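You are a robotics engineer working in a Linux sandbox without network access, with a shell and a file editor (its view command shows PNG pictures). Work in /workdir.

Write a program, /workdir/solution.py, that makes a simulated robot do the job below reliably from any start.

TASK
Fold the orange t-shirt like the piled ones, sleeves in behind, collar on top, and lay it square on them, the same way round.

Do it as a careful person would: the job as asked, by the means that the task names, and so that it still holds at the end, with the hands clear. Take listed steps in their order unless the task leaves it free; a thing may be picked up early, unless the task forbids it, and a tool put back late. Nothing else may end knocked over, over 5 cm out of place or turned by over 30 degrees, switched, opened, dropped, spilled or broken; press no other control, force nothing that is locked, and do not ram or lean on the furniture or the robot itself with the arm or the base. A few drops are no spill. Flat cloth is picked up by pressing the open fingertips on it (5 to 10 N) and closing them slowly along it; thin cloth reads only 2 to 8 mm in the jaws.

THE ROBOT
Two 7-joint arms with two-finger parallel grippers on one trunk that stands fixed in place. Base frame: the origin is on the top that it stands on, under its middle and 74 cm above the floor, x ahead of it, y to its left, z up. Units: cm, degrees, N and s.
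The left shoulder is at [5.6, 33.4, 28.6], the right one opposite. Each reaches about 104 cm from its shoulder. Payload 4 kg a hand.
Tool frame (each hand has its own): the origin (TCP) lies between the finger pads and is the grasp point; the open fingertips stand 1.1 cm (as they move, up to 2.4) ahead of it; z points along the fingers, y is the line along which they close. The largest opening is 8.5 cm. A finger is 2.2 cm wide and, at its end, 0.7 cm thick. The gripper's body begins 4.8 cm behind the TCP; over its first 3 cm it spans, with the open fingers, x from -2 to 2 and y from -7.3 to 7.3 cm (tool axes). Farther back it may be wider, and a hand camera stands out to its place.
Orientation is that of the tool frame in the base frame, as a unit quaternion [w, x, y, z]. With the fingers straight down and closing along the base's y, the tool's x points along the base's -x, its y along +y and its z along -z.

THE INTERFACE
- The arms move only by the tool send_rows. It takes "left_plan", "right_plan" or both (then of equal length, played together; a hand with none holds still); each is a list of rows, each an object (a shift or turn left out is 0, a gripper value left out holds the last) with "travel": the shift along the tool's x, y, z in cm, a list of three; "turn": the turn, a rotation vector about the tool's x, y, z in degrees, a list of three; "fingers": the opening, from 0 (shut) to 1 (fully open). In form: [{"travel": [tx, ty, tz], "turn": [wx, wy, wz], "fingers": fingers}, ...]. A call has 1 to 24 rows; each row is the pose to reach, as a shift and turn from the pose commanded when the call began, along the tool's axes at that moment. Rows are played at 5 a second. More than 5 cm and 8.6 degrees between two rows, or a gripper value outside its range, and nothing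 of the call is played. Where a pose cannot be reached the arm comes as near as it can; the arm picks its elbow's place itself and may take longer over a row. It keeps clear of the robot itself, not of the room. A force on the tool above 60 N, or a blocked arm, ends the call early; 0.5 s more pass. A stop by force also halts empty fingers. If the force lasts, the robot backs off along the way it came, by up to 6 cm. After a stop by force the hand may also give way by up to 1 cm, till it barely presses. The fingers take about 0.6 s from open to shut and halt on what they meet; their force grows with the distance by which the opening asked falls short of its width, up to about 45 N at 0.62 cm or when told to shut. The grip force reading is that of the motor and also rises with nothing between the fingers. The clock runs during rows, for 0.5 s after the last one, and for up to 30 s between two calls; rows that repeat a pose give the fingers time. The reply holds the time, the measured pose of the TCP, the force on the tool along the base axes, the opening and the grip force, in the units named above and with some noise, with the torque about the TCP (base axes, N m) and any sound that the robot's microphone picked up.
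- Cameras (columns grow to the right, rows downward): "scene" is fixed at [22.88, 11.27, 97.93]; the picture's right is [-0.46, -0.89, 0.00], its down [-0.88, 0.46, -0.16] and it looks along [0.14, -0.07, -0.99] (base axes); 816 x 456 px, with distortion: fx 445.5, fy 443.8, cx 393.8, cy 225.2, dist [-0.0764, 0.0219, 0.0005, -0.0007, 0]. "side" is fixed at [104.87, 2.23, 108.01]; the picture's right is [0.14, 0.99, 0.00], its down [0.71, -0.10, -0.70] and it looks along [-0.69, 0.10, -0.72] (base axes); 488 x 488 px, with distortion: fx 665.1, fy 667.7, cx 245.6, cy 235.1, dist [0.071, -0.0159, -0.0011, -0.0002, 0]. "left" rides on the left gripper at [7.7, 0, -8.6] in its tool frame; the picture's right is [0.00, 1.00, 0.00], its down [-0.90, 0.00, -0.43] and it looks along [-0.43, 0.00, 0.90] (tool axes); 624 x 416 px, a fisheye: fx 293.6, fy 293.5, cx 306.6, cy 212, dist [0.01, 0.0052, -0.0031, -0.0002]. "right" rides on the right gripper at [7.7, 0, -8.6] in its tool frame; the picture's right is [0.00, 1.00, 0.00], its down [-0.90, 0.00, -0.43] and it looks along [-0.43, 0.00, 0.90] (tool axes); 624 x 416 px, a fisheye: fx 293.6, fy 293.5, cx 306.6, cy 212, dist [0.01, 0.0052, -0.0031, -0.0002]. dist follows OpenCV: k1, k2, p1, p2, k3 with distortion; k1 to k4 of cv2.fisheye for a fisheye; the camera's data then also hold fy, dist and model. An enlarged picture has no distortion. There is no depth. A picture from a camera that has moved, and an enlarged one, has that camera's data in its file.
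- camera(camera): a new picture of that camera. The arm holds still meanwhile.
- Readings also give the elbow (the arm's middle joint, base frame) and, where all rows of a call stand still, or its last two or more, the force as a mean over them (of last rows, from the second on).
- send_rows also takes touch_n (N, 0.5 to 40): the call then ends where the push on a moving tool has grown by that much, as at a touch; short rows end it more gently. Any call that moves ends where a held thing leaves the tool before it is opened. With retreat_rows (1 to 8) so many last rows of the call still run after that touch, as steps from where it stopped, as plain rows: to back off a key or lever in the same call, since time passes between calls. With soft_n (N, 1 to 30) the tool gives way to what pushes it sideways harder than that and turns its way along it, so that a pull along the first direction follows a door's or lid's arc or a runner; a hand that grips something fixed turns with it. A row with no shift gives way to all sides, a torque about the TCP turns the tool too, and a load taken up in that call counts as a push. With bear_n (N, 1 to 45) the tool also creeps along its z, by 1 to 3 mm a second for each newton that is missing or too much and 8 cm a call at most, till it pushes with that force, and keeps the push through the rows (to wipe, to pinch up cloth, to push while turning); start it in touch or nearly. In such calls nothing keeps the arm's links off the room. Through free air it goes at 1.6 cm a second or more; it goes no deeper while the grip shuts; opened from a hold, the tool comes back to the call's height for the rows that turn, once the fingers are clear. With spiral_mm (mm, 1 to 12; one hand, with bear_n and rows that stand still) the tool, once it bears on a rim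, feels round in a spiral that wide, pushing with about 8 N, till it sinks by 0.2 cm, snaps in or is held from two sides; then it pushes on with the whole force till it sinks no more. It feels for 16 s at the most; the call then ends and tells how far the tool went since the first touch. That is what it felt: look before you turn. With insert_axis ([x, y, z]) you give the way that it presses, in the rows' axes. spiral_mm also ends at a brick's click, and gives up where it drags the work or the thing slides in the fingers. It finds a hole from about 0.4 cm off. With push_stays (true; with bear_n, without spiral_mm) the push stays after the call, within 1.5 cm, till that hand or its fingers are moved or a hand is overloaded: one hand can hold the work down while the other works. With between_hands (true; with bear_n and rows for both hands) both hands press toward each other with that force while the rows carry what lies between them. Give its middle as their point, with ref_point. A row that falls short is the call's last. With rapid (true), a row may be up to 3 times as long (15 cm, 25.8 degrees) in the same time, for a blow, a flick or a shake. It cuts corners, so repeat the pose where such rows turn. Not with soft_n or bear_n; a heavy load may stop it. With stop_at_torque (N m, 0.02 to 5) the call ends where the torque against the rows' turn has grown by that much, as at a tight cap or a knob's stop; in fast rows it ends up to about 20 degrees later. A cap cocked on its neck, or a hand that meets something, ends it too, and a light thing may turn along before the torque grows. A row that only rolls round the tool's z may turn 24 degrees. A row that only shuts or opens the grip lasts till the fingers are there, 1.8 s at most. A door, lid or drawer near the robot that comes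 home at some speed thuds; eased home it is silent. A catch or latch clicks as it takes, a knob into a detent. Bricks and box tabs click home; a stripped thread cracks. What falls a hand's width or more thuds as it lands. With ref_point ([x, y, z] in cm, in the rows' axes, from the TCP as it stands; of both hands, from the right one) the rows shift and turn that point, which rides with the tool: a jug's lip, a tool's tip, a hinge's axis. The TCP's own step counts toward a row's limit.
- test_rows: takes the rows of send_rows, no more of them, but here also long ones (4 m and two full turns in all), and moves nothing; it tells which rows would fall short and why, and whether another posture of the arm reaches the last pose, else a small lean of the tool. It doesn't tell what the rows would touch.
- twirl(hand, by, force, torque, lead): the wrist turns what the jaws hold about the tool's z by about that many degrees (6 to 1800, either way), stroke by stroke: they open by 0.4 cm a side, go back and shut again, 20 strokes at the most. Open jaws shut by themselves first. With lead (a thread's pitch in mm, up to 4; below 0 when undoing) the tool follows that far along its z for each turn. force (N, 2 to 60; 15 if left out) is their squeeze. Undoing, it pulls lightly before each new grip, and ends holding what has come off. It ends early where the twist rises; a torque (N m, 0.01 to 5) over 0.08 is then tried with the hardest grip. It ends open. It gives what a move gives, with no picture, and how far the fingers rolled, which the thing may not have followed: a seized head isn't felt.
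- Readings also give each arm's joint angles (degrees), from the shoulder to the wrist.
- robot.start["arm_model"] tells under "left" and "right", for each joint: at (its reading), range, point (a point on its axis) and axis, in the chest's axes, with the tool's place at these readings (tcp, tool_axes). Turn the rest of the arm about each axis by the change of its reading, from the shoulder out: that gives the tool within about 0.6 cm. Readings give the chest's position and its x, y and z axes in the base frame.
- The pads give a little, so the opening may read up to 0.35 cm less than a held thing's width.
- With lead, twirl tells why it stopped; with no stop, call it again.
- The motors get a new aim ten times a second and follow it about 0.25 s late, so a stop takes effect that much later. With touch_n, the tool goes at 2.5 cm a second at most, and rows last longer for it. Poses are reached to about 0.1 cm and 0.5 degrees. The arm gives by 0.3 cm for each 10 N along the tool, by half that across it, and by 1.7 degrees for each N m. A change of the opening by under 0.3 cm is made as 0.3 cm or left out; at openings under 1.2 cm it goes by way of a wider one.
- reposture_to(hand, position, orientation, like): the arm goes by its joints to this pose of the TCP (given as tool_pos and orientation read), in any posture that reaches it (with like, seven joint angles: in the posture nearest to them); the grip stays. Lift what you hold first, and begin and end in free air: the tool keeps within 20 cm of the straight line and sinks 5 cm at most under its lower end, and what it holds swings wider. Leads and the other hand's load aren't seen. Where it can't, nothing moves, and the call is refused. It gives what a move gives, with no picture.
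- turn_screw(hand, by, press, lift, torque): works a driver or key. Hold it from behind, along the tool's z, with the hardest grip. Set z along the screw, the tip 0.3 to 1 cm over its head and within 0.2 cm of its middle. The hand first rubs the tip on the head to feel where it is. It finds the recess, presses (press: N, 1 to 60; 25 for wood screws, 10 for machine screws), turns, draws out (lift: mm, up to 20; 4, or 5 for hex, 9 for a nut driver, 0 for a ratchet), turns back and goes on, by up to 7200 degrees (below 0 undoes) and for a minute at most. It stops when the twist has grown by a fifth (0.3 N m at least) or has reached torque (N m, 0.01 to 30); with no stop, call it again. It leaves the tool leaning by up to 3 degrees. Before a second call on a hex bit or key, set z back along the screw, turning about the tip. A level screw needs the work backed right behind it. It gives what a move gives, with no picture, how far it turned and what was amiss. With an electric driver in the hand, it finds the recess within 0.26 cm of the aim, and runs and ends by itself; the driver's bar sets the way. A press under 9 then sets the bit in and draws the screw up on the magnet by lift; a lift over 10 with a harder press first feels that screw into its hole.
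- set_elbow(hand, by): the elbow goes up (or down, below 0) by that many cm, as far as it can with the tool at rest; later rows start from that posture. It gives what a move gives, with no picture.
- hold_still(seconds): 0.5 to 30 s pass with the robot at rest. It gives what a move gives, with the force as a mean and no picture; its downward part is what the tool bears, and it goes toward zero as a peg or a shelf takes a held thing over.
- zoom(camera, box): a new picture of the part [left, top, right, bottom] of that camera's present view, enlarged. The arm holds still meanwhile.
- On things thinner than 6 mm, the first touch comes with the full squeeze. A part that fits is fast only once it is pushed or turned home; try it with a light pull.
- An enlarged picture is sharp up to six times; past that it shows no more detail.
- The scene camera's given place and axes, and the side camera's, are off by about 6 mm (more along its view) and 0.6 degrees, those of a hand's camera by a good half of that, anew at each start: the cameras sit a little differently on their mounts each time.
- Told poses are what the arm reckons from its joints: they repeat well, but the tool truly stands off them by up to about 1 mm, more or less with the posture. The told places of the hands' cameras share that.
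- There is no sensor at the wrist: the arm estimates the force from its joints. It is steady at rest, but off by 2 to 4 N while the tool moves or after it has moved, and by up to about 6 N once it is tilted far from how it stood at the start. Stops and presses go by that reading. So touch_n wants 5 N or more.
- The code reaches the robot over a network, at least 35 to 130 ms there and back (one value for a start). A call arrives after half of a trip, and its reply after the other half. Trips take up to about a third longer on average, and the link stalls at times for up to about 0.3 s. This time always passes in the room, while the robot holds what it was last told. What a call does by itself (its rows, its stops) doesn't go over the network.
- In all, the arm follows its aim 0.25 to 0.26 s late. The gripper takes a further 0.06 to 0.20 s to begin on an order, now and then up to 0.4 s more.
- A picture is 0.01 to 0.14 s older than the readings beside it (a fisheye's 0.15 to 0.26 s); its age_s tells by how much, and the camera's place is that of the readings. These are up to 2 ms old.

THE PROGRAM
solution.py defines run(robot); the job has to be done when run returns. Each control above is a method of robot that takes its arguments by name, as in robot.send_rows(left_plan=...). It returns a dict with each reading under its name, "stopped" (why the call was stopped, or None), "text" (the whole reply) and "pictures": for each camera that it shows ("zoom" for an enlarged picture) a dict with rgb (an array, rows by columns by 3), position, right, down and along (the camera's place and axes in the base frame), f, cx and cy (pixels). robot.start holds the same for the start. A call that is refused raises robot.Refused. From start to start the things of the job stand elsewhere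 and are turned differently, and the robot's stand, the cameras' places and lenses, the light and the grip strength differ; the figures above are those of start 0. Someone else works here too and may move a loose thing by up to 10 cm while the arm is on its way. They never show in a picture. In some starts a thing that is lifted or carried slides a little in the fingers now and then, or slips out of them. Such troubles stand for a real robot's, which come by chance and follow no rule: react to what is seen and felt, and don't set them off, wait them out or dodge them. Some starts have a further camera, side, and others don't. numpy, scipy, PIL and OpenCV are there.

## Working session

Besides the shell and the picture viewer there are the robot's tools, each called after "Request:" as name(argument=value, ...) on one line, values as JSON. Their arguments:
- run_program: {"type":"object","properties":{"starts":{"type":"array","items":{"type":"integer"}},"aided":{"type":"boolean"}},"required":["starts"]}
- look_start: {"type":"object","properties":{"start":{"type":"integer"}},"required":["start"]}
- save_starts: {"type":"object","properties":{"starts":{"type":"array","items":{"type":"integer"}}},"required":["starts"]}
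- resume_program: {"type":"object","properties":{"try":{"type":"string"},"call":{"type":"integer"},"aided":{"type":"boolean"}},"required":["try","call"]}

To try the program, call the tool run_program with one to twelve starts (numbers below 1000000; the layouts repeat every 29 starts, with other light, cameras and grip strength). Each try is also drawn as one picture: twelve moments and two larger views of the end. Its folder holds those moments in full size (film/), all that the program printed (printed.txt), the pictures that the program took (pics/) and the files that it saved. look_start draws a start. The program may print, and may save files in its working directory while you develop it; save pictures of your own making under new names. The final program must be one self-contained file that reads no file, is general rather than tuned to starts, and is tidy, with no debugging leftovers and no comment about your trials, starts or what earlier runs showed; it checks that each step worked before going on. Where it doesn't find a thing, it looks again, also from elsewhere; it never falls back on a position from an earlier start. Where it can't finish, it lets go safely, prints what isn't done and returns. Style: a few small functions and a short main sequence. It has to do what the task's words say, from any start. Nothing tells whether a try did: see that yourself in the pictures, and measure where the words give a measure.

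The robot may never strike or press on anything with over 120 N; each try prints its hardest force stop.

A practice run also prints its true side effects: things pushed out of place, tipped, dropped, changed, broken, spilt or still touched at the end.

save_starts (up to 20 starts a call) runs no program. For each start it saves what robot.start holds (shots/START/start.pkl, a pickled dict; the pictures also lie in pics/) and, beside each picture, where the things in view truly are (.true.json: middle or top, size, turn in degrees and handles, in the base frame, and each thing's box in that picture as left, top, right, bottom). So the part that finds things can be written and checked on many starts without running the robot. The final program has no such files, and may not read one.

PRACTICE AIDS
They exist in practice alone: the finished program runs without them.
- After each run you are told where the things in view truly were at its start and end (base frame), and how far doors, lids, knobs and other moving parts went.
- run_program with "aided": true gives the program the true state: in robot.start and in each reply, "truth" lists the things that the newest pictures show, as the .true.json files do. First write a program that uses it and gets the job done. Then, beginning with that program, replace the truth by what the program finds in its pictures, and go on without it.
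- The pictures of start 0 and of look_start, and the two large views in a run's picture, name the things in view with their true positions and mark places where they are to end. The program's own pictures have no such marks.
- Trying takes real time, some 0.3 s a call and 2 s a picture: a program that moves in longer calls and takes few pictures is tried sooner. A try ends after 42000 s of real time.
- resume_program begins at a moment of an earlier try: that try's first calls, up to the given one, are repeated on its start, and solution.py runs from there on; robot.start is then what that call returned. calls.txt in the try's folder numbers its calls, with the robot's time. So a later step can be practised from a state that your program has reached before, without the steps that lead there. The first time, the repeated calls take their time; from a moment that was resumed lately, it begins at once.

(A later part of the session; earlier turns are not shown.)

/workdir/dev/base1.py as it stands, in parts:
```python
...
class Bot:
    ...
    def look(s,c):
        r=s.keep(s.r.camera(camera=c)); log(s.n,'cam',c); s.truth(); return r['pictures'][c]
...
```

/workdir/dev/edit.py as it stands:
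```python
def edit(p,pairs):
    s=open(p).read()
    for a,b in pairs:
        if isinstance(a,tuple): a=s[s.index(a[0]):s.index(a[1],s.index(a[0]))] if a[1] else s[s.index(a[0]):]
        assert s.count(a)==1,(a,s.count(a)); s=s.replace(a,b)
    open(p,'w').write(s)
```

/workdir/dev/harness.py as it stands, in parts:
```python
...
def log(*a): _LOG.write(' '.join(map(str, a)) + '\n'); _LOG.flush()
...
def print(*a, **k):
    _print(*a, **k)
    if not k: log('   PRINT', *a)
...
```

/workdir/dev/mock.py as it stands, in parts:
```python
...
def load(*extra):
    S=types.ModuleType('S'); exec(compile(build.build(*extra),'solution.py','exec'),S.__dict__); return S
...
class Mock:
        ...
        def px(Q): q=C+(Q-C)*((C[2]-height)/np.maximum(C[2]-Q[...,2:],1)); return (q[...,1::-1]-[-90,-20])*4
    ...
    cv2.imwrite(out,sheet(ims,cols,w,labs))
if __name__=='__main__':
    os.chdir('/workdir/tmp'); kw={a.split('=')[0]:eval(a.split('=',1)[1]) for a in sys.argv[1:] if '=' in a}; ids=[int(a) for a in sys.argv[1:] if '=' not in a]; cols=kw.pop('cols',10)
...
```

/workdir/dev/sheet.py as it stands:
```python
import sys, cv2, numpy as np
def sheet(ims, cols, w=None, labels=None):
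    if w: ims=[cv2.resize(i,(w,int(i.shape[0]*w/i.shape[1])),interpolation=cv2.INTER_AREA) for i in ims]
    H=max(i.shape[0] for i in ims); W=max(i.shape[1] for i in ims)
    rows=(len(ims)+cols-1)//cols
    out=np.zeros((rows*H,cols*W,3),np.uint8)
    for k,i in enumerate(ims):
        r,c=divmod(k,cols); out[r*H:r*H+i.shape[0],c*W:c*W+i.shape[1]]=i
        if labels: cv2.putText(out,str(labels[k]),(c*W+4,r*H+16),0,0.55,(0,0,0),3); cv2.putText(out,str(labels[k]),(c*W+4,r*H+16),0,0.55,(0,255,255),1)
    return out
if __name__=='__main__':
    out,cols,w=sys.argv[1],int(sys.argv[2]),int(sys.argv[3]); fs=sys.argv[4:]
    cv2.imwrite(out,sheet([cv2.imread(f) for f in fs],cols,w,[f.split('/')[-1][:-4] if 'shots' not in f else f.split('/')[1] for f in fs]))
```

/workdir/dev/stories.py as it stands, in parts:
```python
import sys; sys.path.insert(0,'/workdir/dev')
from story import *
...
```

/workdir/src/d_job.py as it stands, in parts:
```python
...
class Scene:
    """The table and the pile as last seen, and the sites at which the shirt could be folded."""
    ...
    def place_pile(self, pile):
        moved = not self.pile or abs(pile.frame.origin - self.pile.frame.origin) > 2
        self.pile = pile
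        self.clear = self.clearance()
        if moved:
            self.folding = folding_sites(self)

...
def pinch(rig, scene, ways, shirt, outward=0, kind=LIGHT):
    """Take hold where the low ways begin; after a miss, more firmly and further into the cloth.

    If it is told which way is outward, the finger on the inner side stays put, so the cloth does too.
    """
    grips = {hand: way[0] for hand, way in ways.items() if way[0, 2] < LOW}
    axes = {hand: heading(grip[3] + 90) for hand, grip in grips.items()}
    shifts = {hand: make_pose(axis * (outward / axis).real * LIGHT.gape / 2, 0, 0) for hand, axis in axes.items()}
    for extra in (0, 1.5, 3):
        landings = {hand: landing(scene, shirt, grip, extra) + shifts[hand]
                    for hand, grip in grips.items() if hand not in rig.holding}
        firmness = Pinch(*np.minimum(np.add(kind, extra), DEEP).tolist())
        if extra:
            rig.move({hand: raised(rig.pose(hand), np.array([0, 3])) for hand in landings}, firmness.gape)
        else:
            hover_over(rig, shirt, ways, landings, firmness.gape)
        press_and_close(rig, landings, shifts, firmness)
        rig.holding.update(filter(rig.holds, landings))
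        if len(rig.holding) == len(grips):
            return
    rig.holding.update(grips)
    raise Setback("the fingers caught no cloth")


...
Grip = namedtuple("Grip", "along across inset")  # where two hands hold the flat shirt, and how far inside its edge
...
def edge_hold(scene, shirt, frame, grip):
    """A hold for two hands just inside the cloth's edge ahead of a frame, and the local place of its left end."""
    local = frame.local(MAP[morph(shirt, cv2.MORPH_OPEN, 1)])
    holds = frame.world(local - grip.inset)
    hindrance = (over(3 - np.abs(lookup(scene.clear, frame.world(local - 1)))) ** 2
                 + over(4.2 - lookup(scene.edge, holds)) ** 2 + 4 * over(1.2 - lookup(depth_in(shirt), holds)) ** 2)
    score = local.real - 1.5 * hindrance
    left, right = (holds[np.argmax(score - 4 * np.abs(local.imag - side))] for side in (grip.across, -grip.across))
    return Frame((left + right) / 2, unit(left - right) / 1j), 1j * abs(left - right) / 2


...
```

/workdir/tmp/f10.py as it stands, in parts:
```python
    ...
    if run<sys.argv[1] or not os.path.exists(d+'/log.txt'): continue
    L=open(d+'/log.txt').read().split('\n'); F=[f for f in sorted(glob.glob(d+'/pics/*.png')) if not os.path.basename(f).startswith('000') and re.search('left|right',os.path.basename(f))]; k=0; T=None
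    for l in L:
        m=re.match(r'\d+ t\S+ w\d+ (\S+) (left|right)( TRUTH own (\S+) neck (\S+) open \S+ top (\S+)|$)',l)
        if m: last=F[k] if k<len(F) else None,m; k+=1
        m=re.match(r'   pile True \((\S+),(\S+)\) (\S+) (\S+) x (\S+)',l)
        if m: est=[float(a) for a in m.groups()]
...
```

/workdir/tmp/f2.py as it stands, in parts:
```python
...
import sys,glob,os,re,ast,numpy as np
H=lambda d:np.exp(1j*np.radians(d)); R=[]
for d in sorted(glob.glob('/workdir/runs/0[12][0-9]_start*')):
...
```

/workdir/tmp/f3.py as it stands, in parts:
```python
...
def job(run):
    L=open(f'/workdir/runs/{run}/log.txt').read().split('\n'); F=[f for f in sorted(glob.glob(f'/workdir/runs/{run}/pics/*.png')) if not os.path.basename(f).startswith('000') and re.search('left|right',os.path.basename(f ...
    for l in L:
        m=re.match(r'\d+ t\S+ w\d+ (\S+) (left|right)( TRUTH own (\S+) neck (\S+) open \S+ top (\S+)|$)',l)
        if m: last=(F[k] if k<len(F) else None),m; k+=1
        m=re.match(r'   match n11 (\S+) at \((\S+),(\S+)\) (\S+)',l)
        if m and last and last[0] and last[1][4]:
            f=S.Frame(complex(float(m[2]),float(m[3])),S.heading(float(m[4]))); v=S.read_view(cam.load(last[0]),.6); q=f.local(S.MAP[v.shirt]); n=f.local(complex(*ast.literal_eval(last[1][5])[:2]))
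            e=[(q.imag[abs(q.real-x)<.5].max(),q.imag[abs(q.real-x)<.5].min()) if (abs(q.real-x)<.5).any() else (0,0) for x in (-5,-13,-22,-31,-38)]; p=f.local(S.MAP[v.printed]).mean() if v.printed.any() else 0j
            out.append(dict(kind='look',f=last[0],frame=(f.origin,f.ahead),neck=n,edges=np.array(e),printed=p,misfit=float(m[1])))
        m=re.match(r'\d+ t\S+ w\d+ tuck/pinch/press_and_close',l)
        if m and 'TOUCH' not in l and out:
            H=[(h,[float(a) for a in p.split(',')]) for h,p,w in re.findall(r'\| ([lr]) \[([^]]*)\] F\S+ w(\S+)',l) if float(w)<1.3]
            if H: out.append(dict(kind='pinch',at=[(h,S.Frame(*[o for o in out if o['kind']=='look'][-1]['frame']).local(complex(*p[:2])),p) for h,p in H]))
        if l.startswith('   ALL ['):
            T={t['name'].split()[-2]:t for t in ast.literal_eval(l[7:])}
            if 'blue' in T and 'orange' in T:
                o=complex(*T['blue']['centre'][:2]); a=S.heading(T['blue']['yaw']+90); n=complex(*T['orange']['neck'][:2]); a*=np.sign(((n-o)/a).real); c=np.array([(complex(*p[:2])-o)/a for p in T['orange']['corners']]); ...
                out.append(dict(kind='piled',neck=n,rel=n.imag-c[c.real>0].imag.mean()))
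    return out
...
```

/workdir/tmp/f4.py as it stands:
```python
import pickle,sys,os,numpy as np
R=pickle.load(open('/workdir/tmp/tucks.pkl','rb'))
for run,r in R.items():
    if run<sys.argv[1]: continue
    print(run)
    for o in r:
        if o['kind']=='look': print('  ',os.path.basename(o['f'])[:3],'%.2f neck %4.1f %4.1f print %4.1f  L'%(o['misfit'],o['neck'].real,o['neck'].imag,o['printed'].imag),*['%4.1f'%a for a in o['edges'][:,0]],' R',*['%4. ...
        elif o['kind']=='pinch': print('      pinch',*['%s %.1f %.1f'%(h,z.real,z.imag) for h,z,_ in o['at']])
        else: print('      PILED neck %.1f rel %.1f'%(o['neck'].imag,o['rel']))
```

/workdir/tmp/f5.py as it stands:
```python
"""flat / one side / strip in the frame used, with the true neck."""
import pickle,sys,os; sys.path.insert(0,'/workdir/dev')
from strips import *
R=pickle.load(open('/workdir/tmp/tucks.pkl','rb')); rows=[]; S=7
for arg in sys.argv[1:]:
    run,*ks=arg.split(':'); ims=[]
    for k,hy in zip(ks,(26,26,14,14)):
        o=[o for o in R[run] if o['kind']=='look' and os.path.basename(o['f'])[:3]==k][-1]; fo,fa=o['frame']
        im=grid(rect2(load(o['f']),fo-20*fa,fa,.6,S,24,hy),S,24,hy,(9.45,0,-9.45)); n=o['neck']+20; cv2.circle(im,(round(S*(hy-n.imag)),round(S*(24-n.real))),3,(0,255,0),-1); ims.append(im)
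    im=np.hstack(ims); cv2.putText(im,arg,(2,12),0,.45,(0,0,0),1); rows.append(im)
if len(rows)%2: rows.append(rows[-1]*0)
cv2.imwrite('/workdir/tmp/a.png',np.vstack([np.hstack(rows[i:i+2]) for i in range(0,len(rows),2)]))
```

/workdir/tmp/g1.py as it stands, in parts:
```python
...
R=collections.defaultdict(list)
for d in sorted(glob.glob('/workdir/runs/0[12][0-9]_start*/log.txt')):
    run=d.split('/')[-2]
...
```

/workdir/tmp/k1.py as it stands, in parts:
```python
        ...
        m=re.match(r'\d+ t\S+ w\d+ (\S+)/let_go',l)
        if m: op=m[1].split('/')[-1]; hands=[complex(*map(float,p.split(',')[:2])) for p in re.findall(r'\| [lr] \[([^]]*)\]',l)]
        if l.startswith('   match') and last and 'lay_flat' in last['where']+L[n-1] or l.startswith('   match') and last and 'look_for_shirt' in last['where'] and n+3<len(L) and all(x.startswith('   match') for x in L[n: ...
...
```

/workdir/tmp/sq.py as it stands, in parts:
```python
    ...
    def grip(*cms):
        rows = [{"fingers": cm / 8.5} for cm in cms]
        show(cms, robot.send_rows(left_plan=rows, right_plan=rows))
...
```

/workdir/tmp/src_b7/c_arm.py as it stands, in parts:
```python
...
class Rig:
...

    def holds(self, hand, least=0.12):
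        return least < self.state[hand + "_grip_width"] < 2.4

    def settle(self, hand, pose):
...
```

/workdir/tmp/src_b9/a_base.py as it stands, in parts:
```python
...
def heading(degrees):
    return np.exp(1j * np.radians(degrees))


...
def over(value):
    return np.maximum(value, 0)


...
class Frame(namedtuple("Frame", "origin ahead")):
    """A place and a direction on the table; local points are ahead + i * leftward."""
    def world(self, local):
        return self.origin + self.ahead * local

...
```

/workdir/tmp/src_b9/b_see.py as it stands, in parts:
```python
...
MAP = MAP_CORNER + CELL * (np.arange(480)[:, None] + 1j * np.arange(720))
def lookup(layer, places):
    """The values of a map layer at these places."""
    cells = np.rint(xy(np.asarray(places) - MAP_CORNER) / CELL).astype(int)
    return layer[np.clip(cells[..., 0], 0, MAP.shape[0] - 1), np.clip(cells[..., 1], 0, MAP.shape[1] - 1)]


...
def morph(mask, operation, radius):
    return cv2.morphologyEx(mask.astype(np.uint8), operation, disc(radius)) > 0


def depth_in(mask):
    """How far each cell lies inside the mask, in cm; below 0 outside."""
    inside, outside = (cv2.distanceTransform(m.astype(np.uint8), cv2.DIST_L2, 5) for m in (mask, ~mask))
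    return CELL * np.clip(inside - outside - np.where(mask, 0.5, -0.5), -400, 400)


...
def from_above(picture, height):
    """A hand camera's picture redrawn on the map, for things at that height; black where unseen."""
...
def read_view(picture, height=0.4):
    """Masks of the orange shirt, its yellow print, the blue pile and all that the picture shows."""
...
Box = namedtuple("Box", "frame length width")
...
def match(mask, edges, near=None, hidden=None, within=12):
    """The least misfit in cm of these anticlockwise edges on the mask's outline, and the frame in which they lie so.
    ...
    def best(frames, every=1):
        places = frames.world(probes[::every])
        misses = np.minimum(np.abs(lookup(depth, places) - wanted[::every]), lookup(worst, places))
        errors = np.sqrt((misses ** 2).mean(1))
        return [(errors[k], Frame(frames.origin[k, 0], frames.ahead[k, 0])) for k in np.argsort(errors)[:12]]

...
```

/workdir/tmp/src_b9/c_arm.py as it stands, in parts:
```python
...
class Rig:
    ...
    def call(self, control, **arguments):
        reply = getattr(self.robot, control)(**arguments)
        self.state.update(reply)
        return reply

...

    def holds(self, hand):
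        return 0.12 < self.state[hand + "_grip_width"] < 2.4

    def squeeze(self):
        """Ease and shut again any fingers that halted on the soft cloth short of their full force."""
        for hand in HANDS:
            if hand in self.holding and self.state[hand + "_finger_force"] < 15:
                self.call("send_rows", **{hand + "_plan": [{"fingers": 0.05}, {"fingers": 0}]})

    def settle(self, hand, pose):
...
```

```bash
cd /workdir; python3 - <<'E'
import sys; sys.path.insert(0,'/workdir/dev'); from edit import edit
edit('src/c_arm.py',[('''    def holds(self, hand):
        return 0.12 < self.state[hand + "_grip_width"] < 2.4
''','''    def holds(self, hand, least=0.12):
        return least < self.state[hand + "_grip_width"] < 2.4
'''),('''                self.call("send_rows", **{hand + "_plan": [{"fingers": 0.05}, {"fingers": 0}]})
''','''                eased = max(self.state[hand + "_grip_width"] + 0.06, 0.42)
                self.call("send_rows", **{hand + "_plan": [{"fingers": eased / 8.5}, {"fingers": 0}]})
''')])
edit('src/d_job.py',[('''after a miss, more firmly and further into the cloth.''','''after a miss or a thin catch, more firmly and further into the cloth.'''),
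('''    for extra in (0, 1.5, 3):
''','''    for extra, least_catch in ((0, 0.18), (1.5, 0.18), (3, 0.12)):
'''),('''        rig.holding.update(filter(rig.holds, landings))
''','''        rig.holding.update(hand for hand in landings if rig.holds(hand, least_catch))
''')])
E
python3 dev/stories.py 022_start514 018_start21 S=5 cols=5; grep -v "^[0-9]" runs/022_start514/log.txt | cut -c1-120 | head -90
```

```text
['011_right', '029_right', '053_right', '075_right', '093_right', '113_right', '137_right', '153_right', '172_right']
['011_right', '029_right', '052_right', '075_right', '091_right', '113_right', '128_right', '150_right', '166_right']
{}
   pile True (25.9,6.5) -180.0 21.7 x 18.0
   folding min 21.4
   match n4 1.74 at (61.9,-13.1) 21 area 355
   match n4 1.73 at (-1.0,-26.8) 165 area 355
   match n7 0.91 at (41.1,-35.7) -23 area 355
   match n10 1.29 at (20.8,-18.9) 179 area 355
   match n10 1.17 at (35.7,-43.6) -116 area 355
   match n11 1.97 at (-0.9,-26.3) 165 area 355
   site 16.4 (22.5,-52.5) -90
   site 9.4 (27.5,-52.5) -100
   site 12.4 (15.0,-30.0) 170
   site 22.8 (47.5,-25.0) 0
   match n4 1.31 at (0.4,-17.6) 151 area 886
   match n4 1.10 at (50.4,-42.3) -21 area 886
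   match n7 0.63 at (12.2,-23.4) 161 area 886
   match n10 0.64 at (28.3,-45.5) -64 area 886
   match n10 0.88 at (32.3,-43.2) -61 area 886
   match n11 1.60 at (50.7,-41.8) -20 area 886
   free_edge (7.1,-49.3) -125
   site 136.5 (35.0,-40.8) -90
   site 43.3 (31.2,-40.9) -100
   match n4 0.51 at (26.4,-49.0) -111 area 1060
   match n4 0.51 at (26.5,-49.0) -111 area 1060
   match n7 0.61 at (23.7,-42.0) -101 area 1060
   match n10 1.27 at (50.6,-17.1) 36 area 1060
   match n10 1.33 at (32.4,-5.9) 81 area 1060
   match n11 1.48 at (25.4,-48.9) -112 area 1060
   site 42.9 (36.8,-8.9) 80
   site 172.2 (35.0,-8.3) 90
   match n4 1.00 at (27.5,-43.5) -109 area 1023
   match n4 0.77 at (15.9,-20.6) 179 area 1023
   match n7 0.53 at (26.9,-37.1) -107 area 1023
   match n10 0.86 at (25.1,-36.5) -113 area 1023
   match n10 0.56 at (44.1,-37.7) -75 area 1023
   match n11 1.52 at (29.4,2.8) 101 area 1023
   site 45.4 (31.2,-40.9) -100
   site 60.7 (31.2,-40.9) -100
   match n4 1.65 at (28.2,-58.4) -113 area 824
   match n4 0.85 at (12.5,-22.0) 161 area 824
   match n7 0.56 at (20.6,-42.4) -109 area 824
   match n10 0.69 at (50.7,-42.6) -18 area 824
   match n10 0.78 at (49.7,-22.4) 23 area 824
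   match n11 1.45 at (10.3,-28.3) 172 area 824
   site 35.2 (35.0,-40.8) -90
   site 58.5 (31.2,-40.9) -100
   match n4 0.92 at (36.2,-51.2) -95 area 979
   match n4 0.91 at (36.4,-51.3) -95 area 979
   match n7 0.56 at (30.6,-45.8) -101 area 979
   match n10 1.12 at (26.3,-44.4) -113 area 979
   match n10 1.05 at (34.7,-46.3) -105 area 979
   match n11 1.61 at (37.8,-3.6) 87 area 979
   site 15.7 (22.5,-52.5) -90
   site 3.3 (27.5,-52.5) -100
   site 12.4 (15.0,-30.0) 170
   site 21.3 (47.5,-25.0) 0
   match n4 1.71 at (-5.1,-24.9) 163 area 730
   match n4 1.23 at (-2.3,-12.5) 141 area 730
   match n7 0.58 at (9.1,-41.2) 168 area 730
   match n10 0.57 at (24.0,-46.0) -60 area 730
   match n10 0.69 at (33.5,-36.7) -29 area 730
   match n11 1.67 at (-2.4,-12.6) 141 area 730
   free_edge (-0.3,-45.1) -133
   site 44.4 (35.0,-40.8) -90
   site 97.0 (31.2,-40.9) -100
   PRINT wall
```

View /workdir/tmp/a.png

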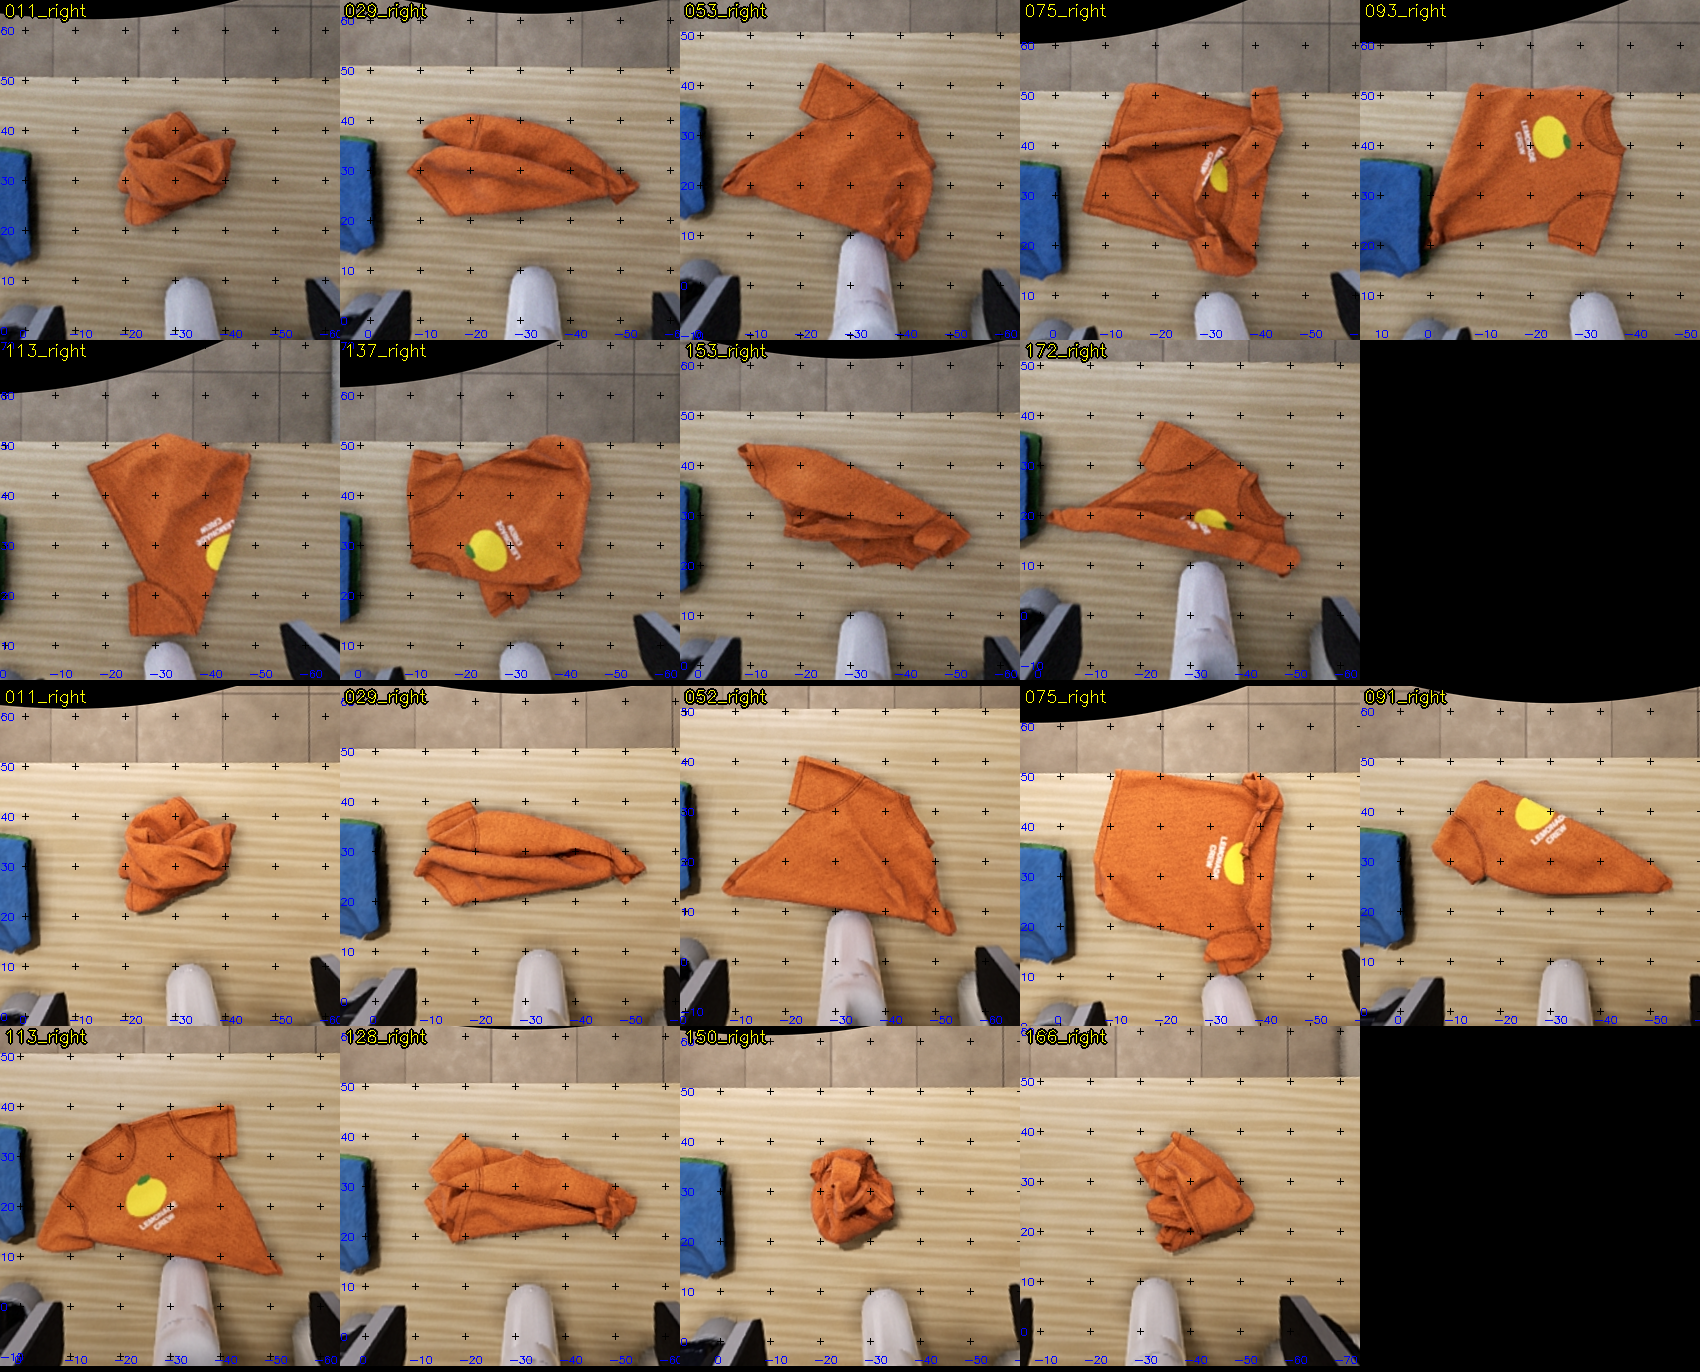

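```bash
cd /workdir; cat > tmp/g3.py <<'E'
"""collect every spread: scene maps, mask, frame, grip"""
import sys,glob,os,re,ast,pickle; sys.path.insert(0,'/workdir/dev')
import mock,cam,numpy as np,cv2
from multiprocessing import Pool
S=mock.load(); S.folding_sites=lambda s:None
def job(run):
    L=open(f'/workdir/runs/{run}/log.txt').read().split('\n'); F=[f for f in sorted(glob.glob(f'/workdir/runs/{run}/pics/*.png')) if not os.path.basename(f).startswith('000') and re.search('left|right',os.path.basename(f))]
    sc=S.Scene([cam.load(f) for f in F[:2]]); k=0; out=[]; frames=[]; look=None
    for l in L:
        m=re.match(r'\d+ t\S+ w\d+ (\S+) (left|right)( TRUTH own (\S+) neck (\S+) open \S+ top (\S+)|$)',l)
        if m:
            if 'look_at' in m[1] and k<len(F): look=F[k],m; frames=[]
            k+=1
        m=re.match(r'   pile True \((\S+),(\S+)\) (\S+) (\S+) x (\S+)',l)
        if m: x,y,a,ln,w=map(float,m.groups()); sc.place_pile(S.Box(S.Frame(complex(x,y),S.heading(a)),ln,w))
        m=re.match(r'   (match n\d+ \S+ at|free_edge) \((\S+),(\S+)\) (\S+)',l)
        if m: frames.append((m[1],S.Frame(complex(float(m[2]),float(m[3])),S.heading(float(m[4])))))
        if re.match(r'\d+ t\S+ w\d+ spread/pinch/press_and_close',l) and frames and l.count('|')==2:
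            P=[complex(*map(float,p.split(',')[:2])) for p in re.findall(r'\| [lr] \[([^]]*)\]',l)]; shirt=S.read_view(cam.load(look[0])).shirt; best=[]
            for name,f in frames:
                for g,end in ((S.BY_HEM,-1),(S.BY_SHOULDERS,1)):
                    h,a=S.edge_hold(sc,shirt,S.Frame(f.origin,end*f.ahead),g); Q=[h.world(a),h.world(-a)]
                    best.append((min(abs(P[0]-Q[0])+abs(P[1]-Q[1]),abs(P[0]-Q[1])+abs(P[1]-Q[0])),name,(f.origin,end*f.ahead),tuple(g)))
            e,name,f,g=min(best,key=lambda b:b[0]); frames=[]
            out.append(dict(run=run,f=look[0],err=e,name=name,frame=f,grip=g,shirt=np.packbits(shirt),edge=sc.edge.astype(np.float16),clear=sc.clear.astype(np.float16),P=P))
    return out
if __name__=='__main__':
    runs=[os.path.basename(d) for d in sorted(glob.glob('/workdir/runs/0[12][0-9]_start*')) if os.path.exists(d+'/log.txt') and os.path.basename(d)>=sys.argv[1]]
    with Pool(2) as p: R=sum(p.map(job,runs),[])
    pickle.dump(R,open('/workdir/tmp/spreads.pkl','wb')); print(len(R),np.round(np.percentile([r['err'] for r in R],[50,75,90,100]),1))
E
time python3 tmp/g3.py 017
cat > tmp/g4.py <<'E'
import sys,pickle,os,types; sys.path.insert(0,'/workdir/dev')
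import mock,cam,numpy as np,cv2
from sheet import sheet
S=mock.load(); R=pickle.load(open('/workdir/tmp/spreads.pkl','rb')); un=lambda b:np.unpackbits(b).reshape(S.MAP.shape)>0
def hold(r,lat):
    shirt=un(r['shirt']); frame=S.Frame(*r['frame']); grip=S.Grip(*r['grip']); over,lookup=S.over,S.lookup; clear,edge=r['clear'].astype(float),r['edge'].astype(float)
    local = frame.local(S.MAP[S.morph(shirt, cv2.MORPH_OPEN, 1)]); holds = frame.world(local - grip.inset)
    hindrance = (over(3 - np.abs(lookup(clear, frame.world(local - 1)))) ** 2 + over(4.2 - lookup(edge, holds)) ** 2 + 4 * over(1.2 - lookup(S.depth_in(shirt), holds)) ** 2)
    score = local.real - 1.5 * hindrance
    return np.array([holds[np.argmax(score - lat(s*local.imag - grip.across))] for s in (1,-1)])
new=eval('lambda d:'+sys.argv[1]); ims=[];labs=[]
for r in R:
    a,b=hold(r,lambda d:4*abs(d)),hold(r,new)
    if abs(a-b).max()>2.5:
        im=S.from_above(cam.load(r['f']),.4)[...,::-1].copy(); px=lambda z:(int((z.imag+90)*4),int((z.real+20)*4))
        for z in a: cv2.circle(im,px(z),5,(255,0,0),2)
        for z in b: cv2.circle(im,px(z),4,(0,255,0),-1)
        c=np.argwhere(un(r['shirt'])).mean(0).astype(int); im=np.pad(im,((140,140),(140,140),(0,0)))[c[0]:c[0]+280,c[1]:c[1]+280][::-1,::-1].copy(); ims.append(im); labs.append('%s %s %s'%(r['run'].replace('start',''),os.path.basename(r['f'])[:3],'H' if r['grip'][0]<-20 else 'S'))
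print(len(ims),'of',len(R)); cv2.imwrite('/workdir/tmp/a.png',sheet(ims,6,None,labs))
E
python3 tmp/g4.py "1.3*abs(d)"
```

```text
94 [2.6 2.9 3.1 4.2]
12 of 94
real	0m17.441s
user	0m26.974s
sys	0m0.860s
```

View /workdir/tmp/a.png

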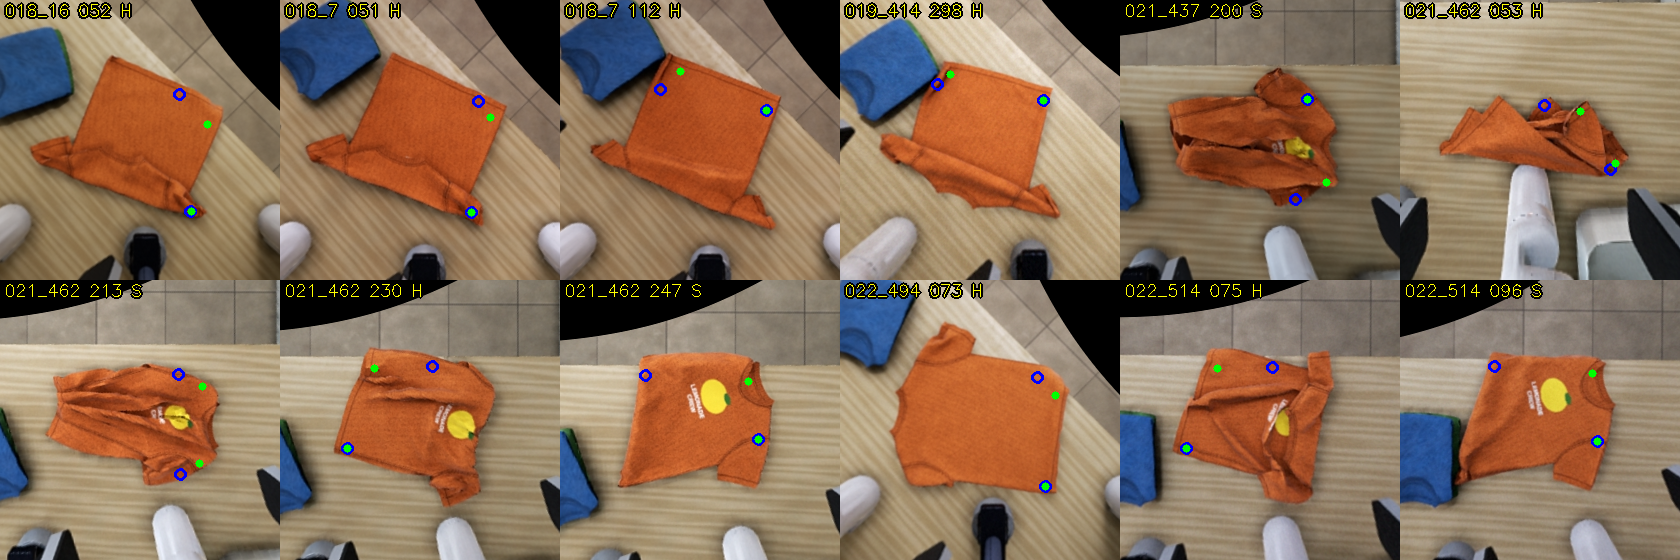

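```bash
cd /workdir; sed -i 's/score - 4 \* np.abs(local.imag - side))\] for side in (grip.across, -grip.across))/score - 1.3 * np.abs(side * local.imag - grip.across))] for side in (1, -1))/' src/d_job.py; grep -n "1.3 \* np.abs" src/d_job.py; python3 tmp/f3.py 022 > /dev/null; python3 tmp/f4.py 022 | awk '/^022/||/pinch/||/PILED/||($2<1.0)'; python3 - <<'E'
import pickle,os,subprocess
R=pickle.load(open('/workdir/tmp/tucks.pkl','rb')); A=[]
for run,r in R.items():
    ks=[os.path.basename(r[k-1]['f'])[:3] for k,o in enumerate(r) if o['kind']!='look' and r[k-1]['kind']=='look']
    if len(ks)>=3: A.append(':'.join([run]+ks[-3:]))
print(A); subprocess.run(['python3','tmp/f5.py',*A])
E
```

```text
464:    left, right = (holds[np.argmax(score - 1.3 * np.abs(side * local.imag - grip.across))] for side in (1, -1))
022_start493
   076 0.85 neck -1.0 -1.6 print -0.4  L 16.2 20.3 15.5 15.6 15.5  R 14.3 17.9 15.8 15.6 13.0
   113 0.78 neck -1.2 -0.3 print  1.0  L 14.8 21.6 15.5 15.4 15.6  R 13.0 14.2 15.4 15.9 13.1
   116 0.81 neck -1.3 -1.1 print  0.5  L 14.5 21.0 15.1 15.1 15.4  R 13.6 14.7 15.9 16.1 13.3
      pinch l -4.6 7.3 r -39.4 8.9
   133 0.57 neck -1.6 -1.2 print  0.0  L  6.8  7.4  8.3  9.1  9.0  R 14.3 15.0 15.8 15.9 14.6
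      pinch l -3.9 -9.0 r -39.8 -9.3
   150 0.32 neck -1.0 -1.0 print  0.5  L  7.3  8.0  8.8  9.3  9.6  R 10.6 10.9  9.3  9.8 10.0
      PILED neck -0.3 rel -1.0
022_start494
   073 0.67 neck -1.2  0.4 print  0.0  L 17.3 17.2 15.6 15.7 15.9  R 17.2 22.6 16.2 15.8 14.6
   111 0.56 neck -1.4  0.2 print  0.3  L 16.8 22.4 16.2 16.2 15.3  R 18.5 21.6 15.7 16.0 14.6
   114 0.54 neck -1.3  0.2 print  0.2  L 17.1 22.4 16.1 16.1 15.2  R 18.8 21.8 15.6 16.0 14.5
      pinch l -3.9 8.5 r -39.6 9.3
   131 0.59 neck -1.0  0.3 print  0.0  L  8.4  8.8  9.3  9.6 10.1  R 19.3 22.2 15.8 15.8 15.8
      pinch l -3.2 -7.9 r -39.8 -9.2
   148 0.51 neck -1.1 -0.2 print -0.2  L  8.5  8.6  9.0  9.2  9.5  R  8.2  8.6  9.1  9.6  9.7
      PILED neck -0.1 rel 0.0
022_start496
   072 0.79 neck -0.0  0.3 print  0.4  L 17.7 20.4 15.3 15.0 14.3  R 16.4 22.9 15.1 14.7 14.2
   074 0.80 neck -0.2  0.1 print  0.1  L 17.3 20.2 15.1 14.8 13.8  R 16.9 23.4 15.5 14.9 14.7
      pinch l -3.8 7.7 r -40.0 8.8
   092 0.49 neck -0.0  0.3 print  0.1  L  7.5  8.1  8.3  9.1  9.3  R 17.6 22.9 15.6 14.9 15.3
      pinch l -3.6 -8.2 r -39.7 -8.9
   110 0.56 neck -0.3  0.4 print  0.4  L  7.8  8.5  8.8  9.3  9.3  R  8.3  7.8  8.3  8.7  9.0
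      PILED neck -1.0 rel -0.3
022_start499
   072 0.95 neck -0.3 -0.7 print  0.1  L 16.3 16.3 16.4 16.2 16.0  R 19.5 19.5 15.9 15.8 15.6
   075 0.86 neck -0.1 -1.2 print -0.2  L 15.9 16.1 16.3 16.2 16.1  R 19.9 19.8 16.0 15.8 15.5
      pinch l -39.7 9.2 r -2.9 7.5
   093 0.86 neck -0.2  0.9 print  0.5  L  9.2  8.7  8.7  9.2  9.5  R 19.0 19.5 15.3 15.3 15.3
      pinch l -40.3 -9.0 r -2.3 -7.4
   110 0.76 neck -0.3 -0.6 print -0.5  L  8.2  8.1  8.7  8.9  9.0  R  8.1  8.2  8.8  9.4  9.7
      PILED neck 1.5 rel -0.8
022_start500
   077 0.56 neck -0.7 -0.6 print -0.2  L 16.7 20.1 15.9 15.9 16.1  R 13.9 18.0 15.8 15.6 15.5
   079 0.52 neck -0.8 -0.1 print -0.1  L 16.4 20.5 15.8 15.8 15.7  R 13.5 17.8 15.8 15.8 15.8
      pinch l -4.0 7.3 r -39.7 9.0
   097 0.60 neck -0.6  0.6 print  0.4  L  7.9  8.2  8.6  9.3  9.8  R 12.6 17.5 14.8 14.9 14.8
      pinch l -3.5 -8.1 r -40.1 -8.7
   115 0.61 neck -0.7  0.2 print  0.8  L  8.2  8.9  9.4  9.7 10.2  R  9.1  8.8  9.3  9.4  9.5
      PILED neck -1.0 rel -0.1
022_start502
   089 0.95 neck -0.3 -1.5 print -0.2  L 16.5 21.2 16.6 16.4 16.1  R 17.2 23.7 15.8 15.6 15.9
   092 0.90 neck -0.2 -1.4 print -0.1  L 16.7 21.4 16.6 16.4 16.1  R 17.1 23.7 15.6 15.6 15.8
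      pinch l -40.1 9.3 r -3.1 7.5
   109 0.89 neck -0.1  0.0 print  0.4  L 10.0  9.8  9.9  9.9  9.9  R 18.0 23.1 15.3 15.6 15.8
      pinch l -40.0 -8.9 r -2.7 -7.5
   127 0.92 neck -0.3 -1.5 print -0.4  L  9.5  9.4  9.5  9.7  9.6  R  9.0  8.8  9.2  9.5  9.4
      PILED neck 0.4 rel -1.0
022_start505
022_start508
   075 0.47 neck -1.5 -1.1 print  0.7  L 17.8 20.1 16.3 16.0 15.8  R 10.8 16.3 15.5 15.6 15.5
   095 0.82 neck -2.7 -0.9 print  0.1  L 12.8 21.0 15.9 15.3 15.0  R 15.9 19.2 16.0 16.4 14.7
   097 0.76 neck -2.9 -0.8 print  0.3  L 12.5 21.3 16.1 15.3 15.1  R 15.3 19.0 15.9 16.4 14.7
      pinch l -6.3 8.0 r -39.6 8.7
   115 0.71 neck -1.9 -0.9 print  0.2  L  9.2  9.2  8.9  9.6  9.7  R 17.5 19.9 16.1 16.1 14.4
      pinch l -4.4 -8.5 r -39.9 -8.8
   134 0.45 neck -1.6 -1.9 print -0.0  L  8.4  8.7  9.1  9.5  9.3  R  8.5  7.8  8.0  8.7  9.3
      PILED neck -0.2 rel -0.9
022_start509
   078 0.82 neck -0.7 -0.9 print -0.4  L 16.3 18.9 16.2 15.9 15.8  R 19.0 20.1 16.6 16.7 16.6
022_start511
   075 0.83 neck -0.7 -1.6 print -0.3  L 17.0 18.0 16.0 16.0 15.8  R 17.8 18.5 16.5 16.2 16.2
   077 0.76 neck -0.4 -1.6 print -0.3  L 17.0 18.0 16.0 16.0 15.8  R 18.2 18.5 16.5 16.2 16.2
      pinch l -39.3 9.0 r -3.3 7.0
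   095 0.83 neck -0.2 -0.1 print -0.2  L  8.4  8.4  9.1  9.6  9.9  R 17.6 18.1 15.6 15.6 15.6
      pinch l -40.3 -9.0 r -3.0 -8.4
   115 0.89 neck -0.2 -0.9 print  0.0  L  8.2  8.8  9.5  9.8 10.3  R  9.2  8.5  9.0  9.7 10.2
      PILED neck -0.4 rel 0.3
022_start514
022_start518
   074 0.71 neck -0.1 -0.0 print  0.1  L 17.1 20.3 16.2 16.1 15.9  R 17.8 19.5 16.0 16.1 16.2
   077 0.68 neck -0.1 -0.1 print  0.0  L 17.0 20.1 16.1 16.0 15.8  R 17.9 19.6 16.1 16.2 16.1
      pinch l -39.8 8.9 r -3.7 7.5
   096 0.69 neck  0.3  0.8 print  0.3  L  8.3  8.4  8.8  9.6  9.7  R 17.2 19.6 15.3 15.1 14.8
      pinch l -40.1 -8.7 r -3.1 -7.9
   115 0.66 neck -0.2  0.3 print  0.2  L  8.0  8.4  9.1  9.8 10.0  R  8.8  8.7  8.8  9.6 10.1
      PILED neck 0.6 rel -0.4
['022_start493:116:133:150', '022_start494:114:131:148', '022_start496:074:092:110', '022_start499:075:093:110', '022_start500:079:097:115', '022_start502:092:109:127', '022_start508:097:115:134', '022_start511:077:095:115', '022_start518:077:096:115']
```

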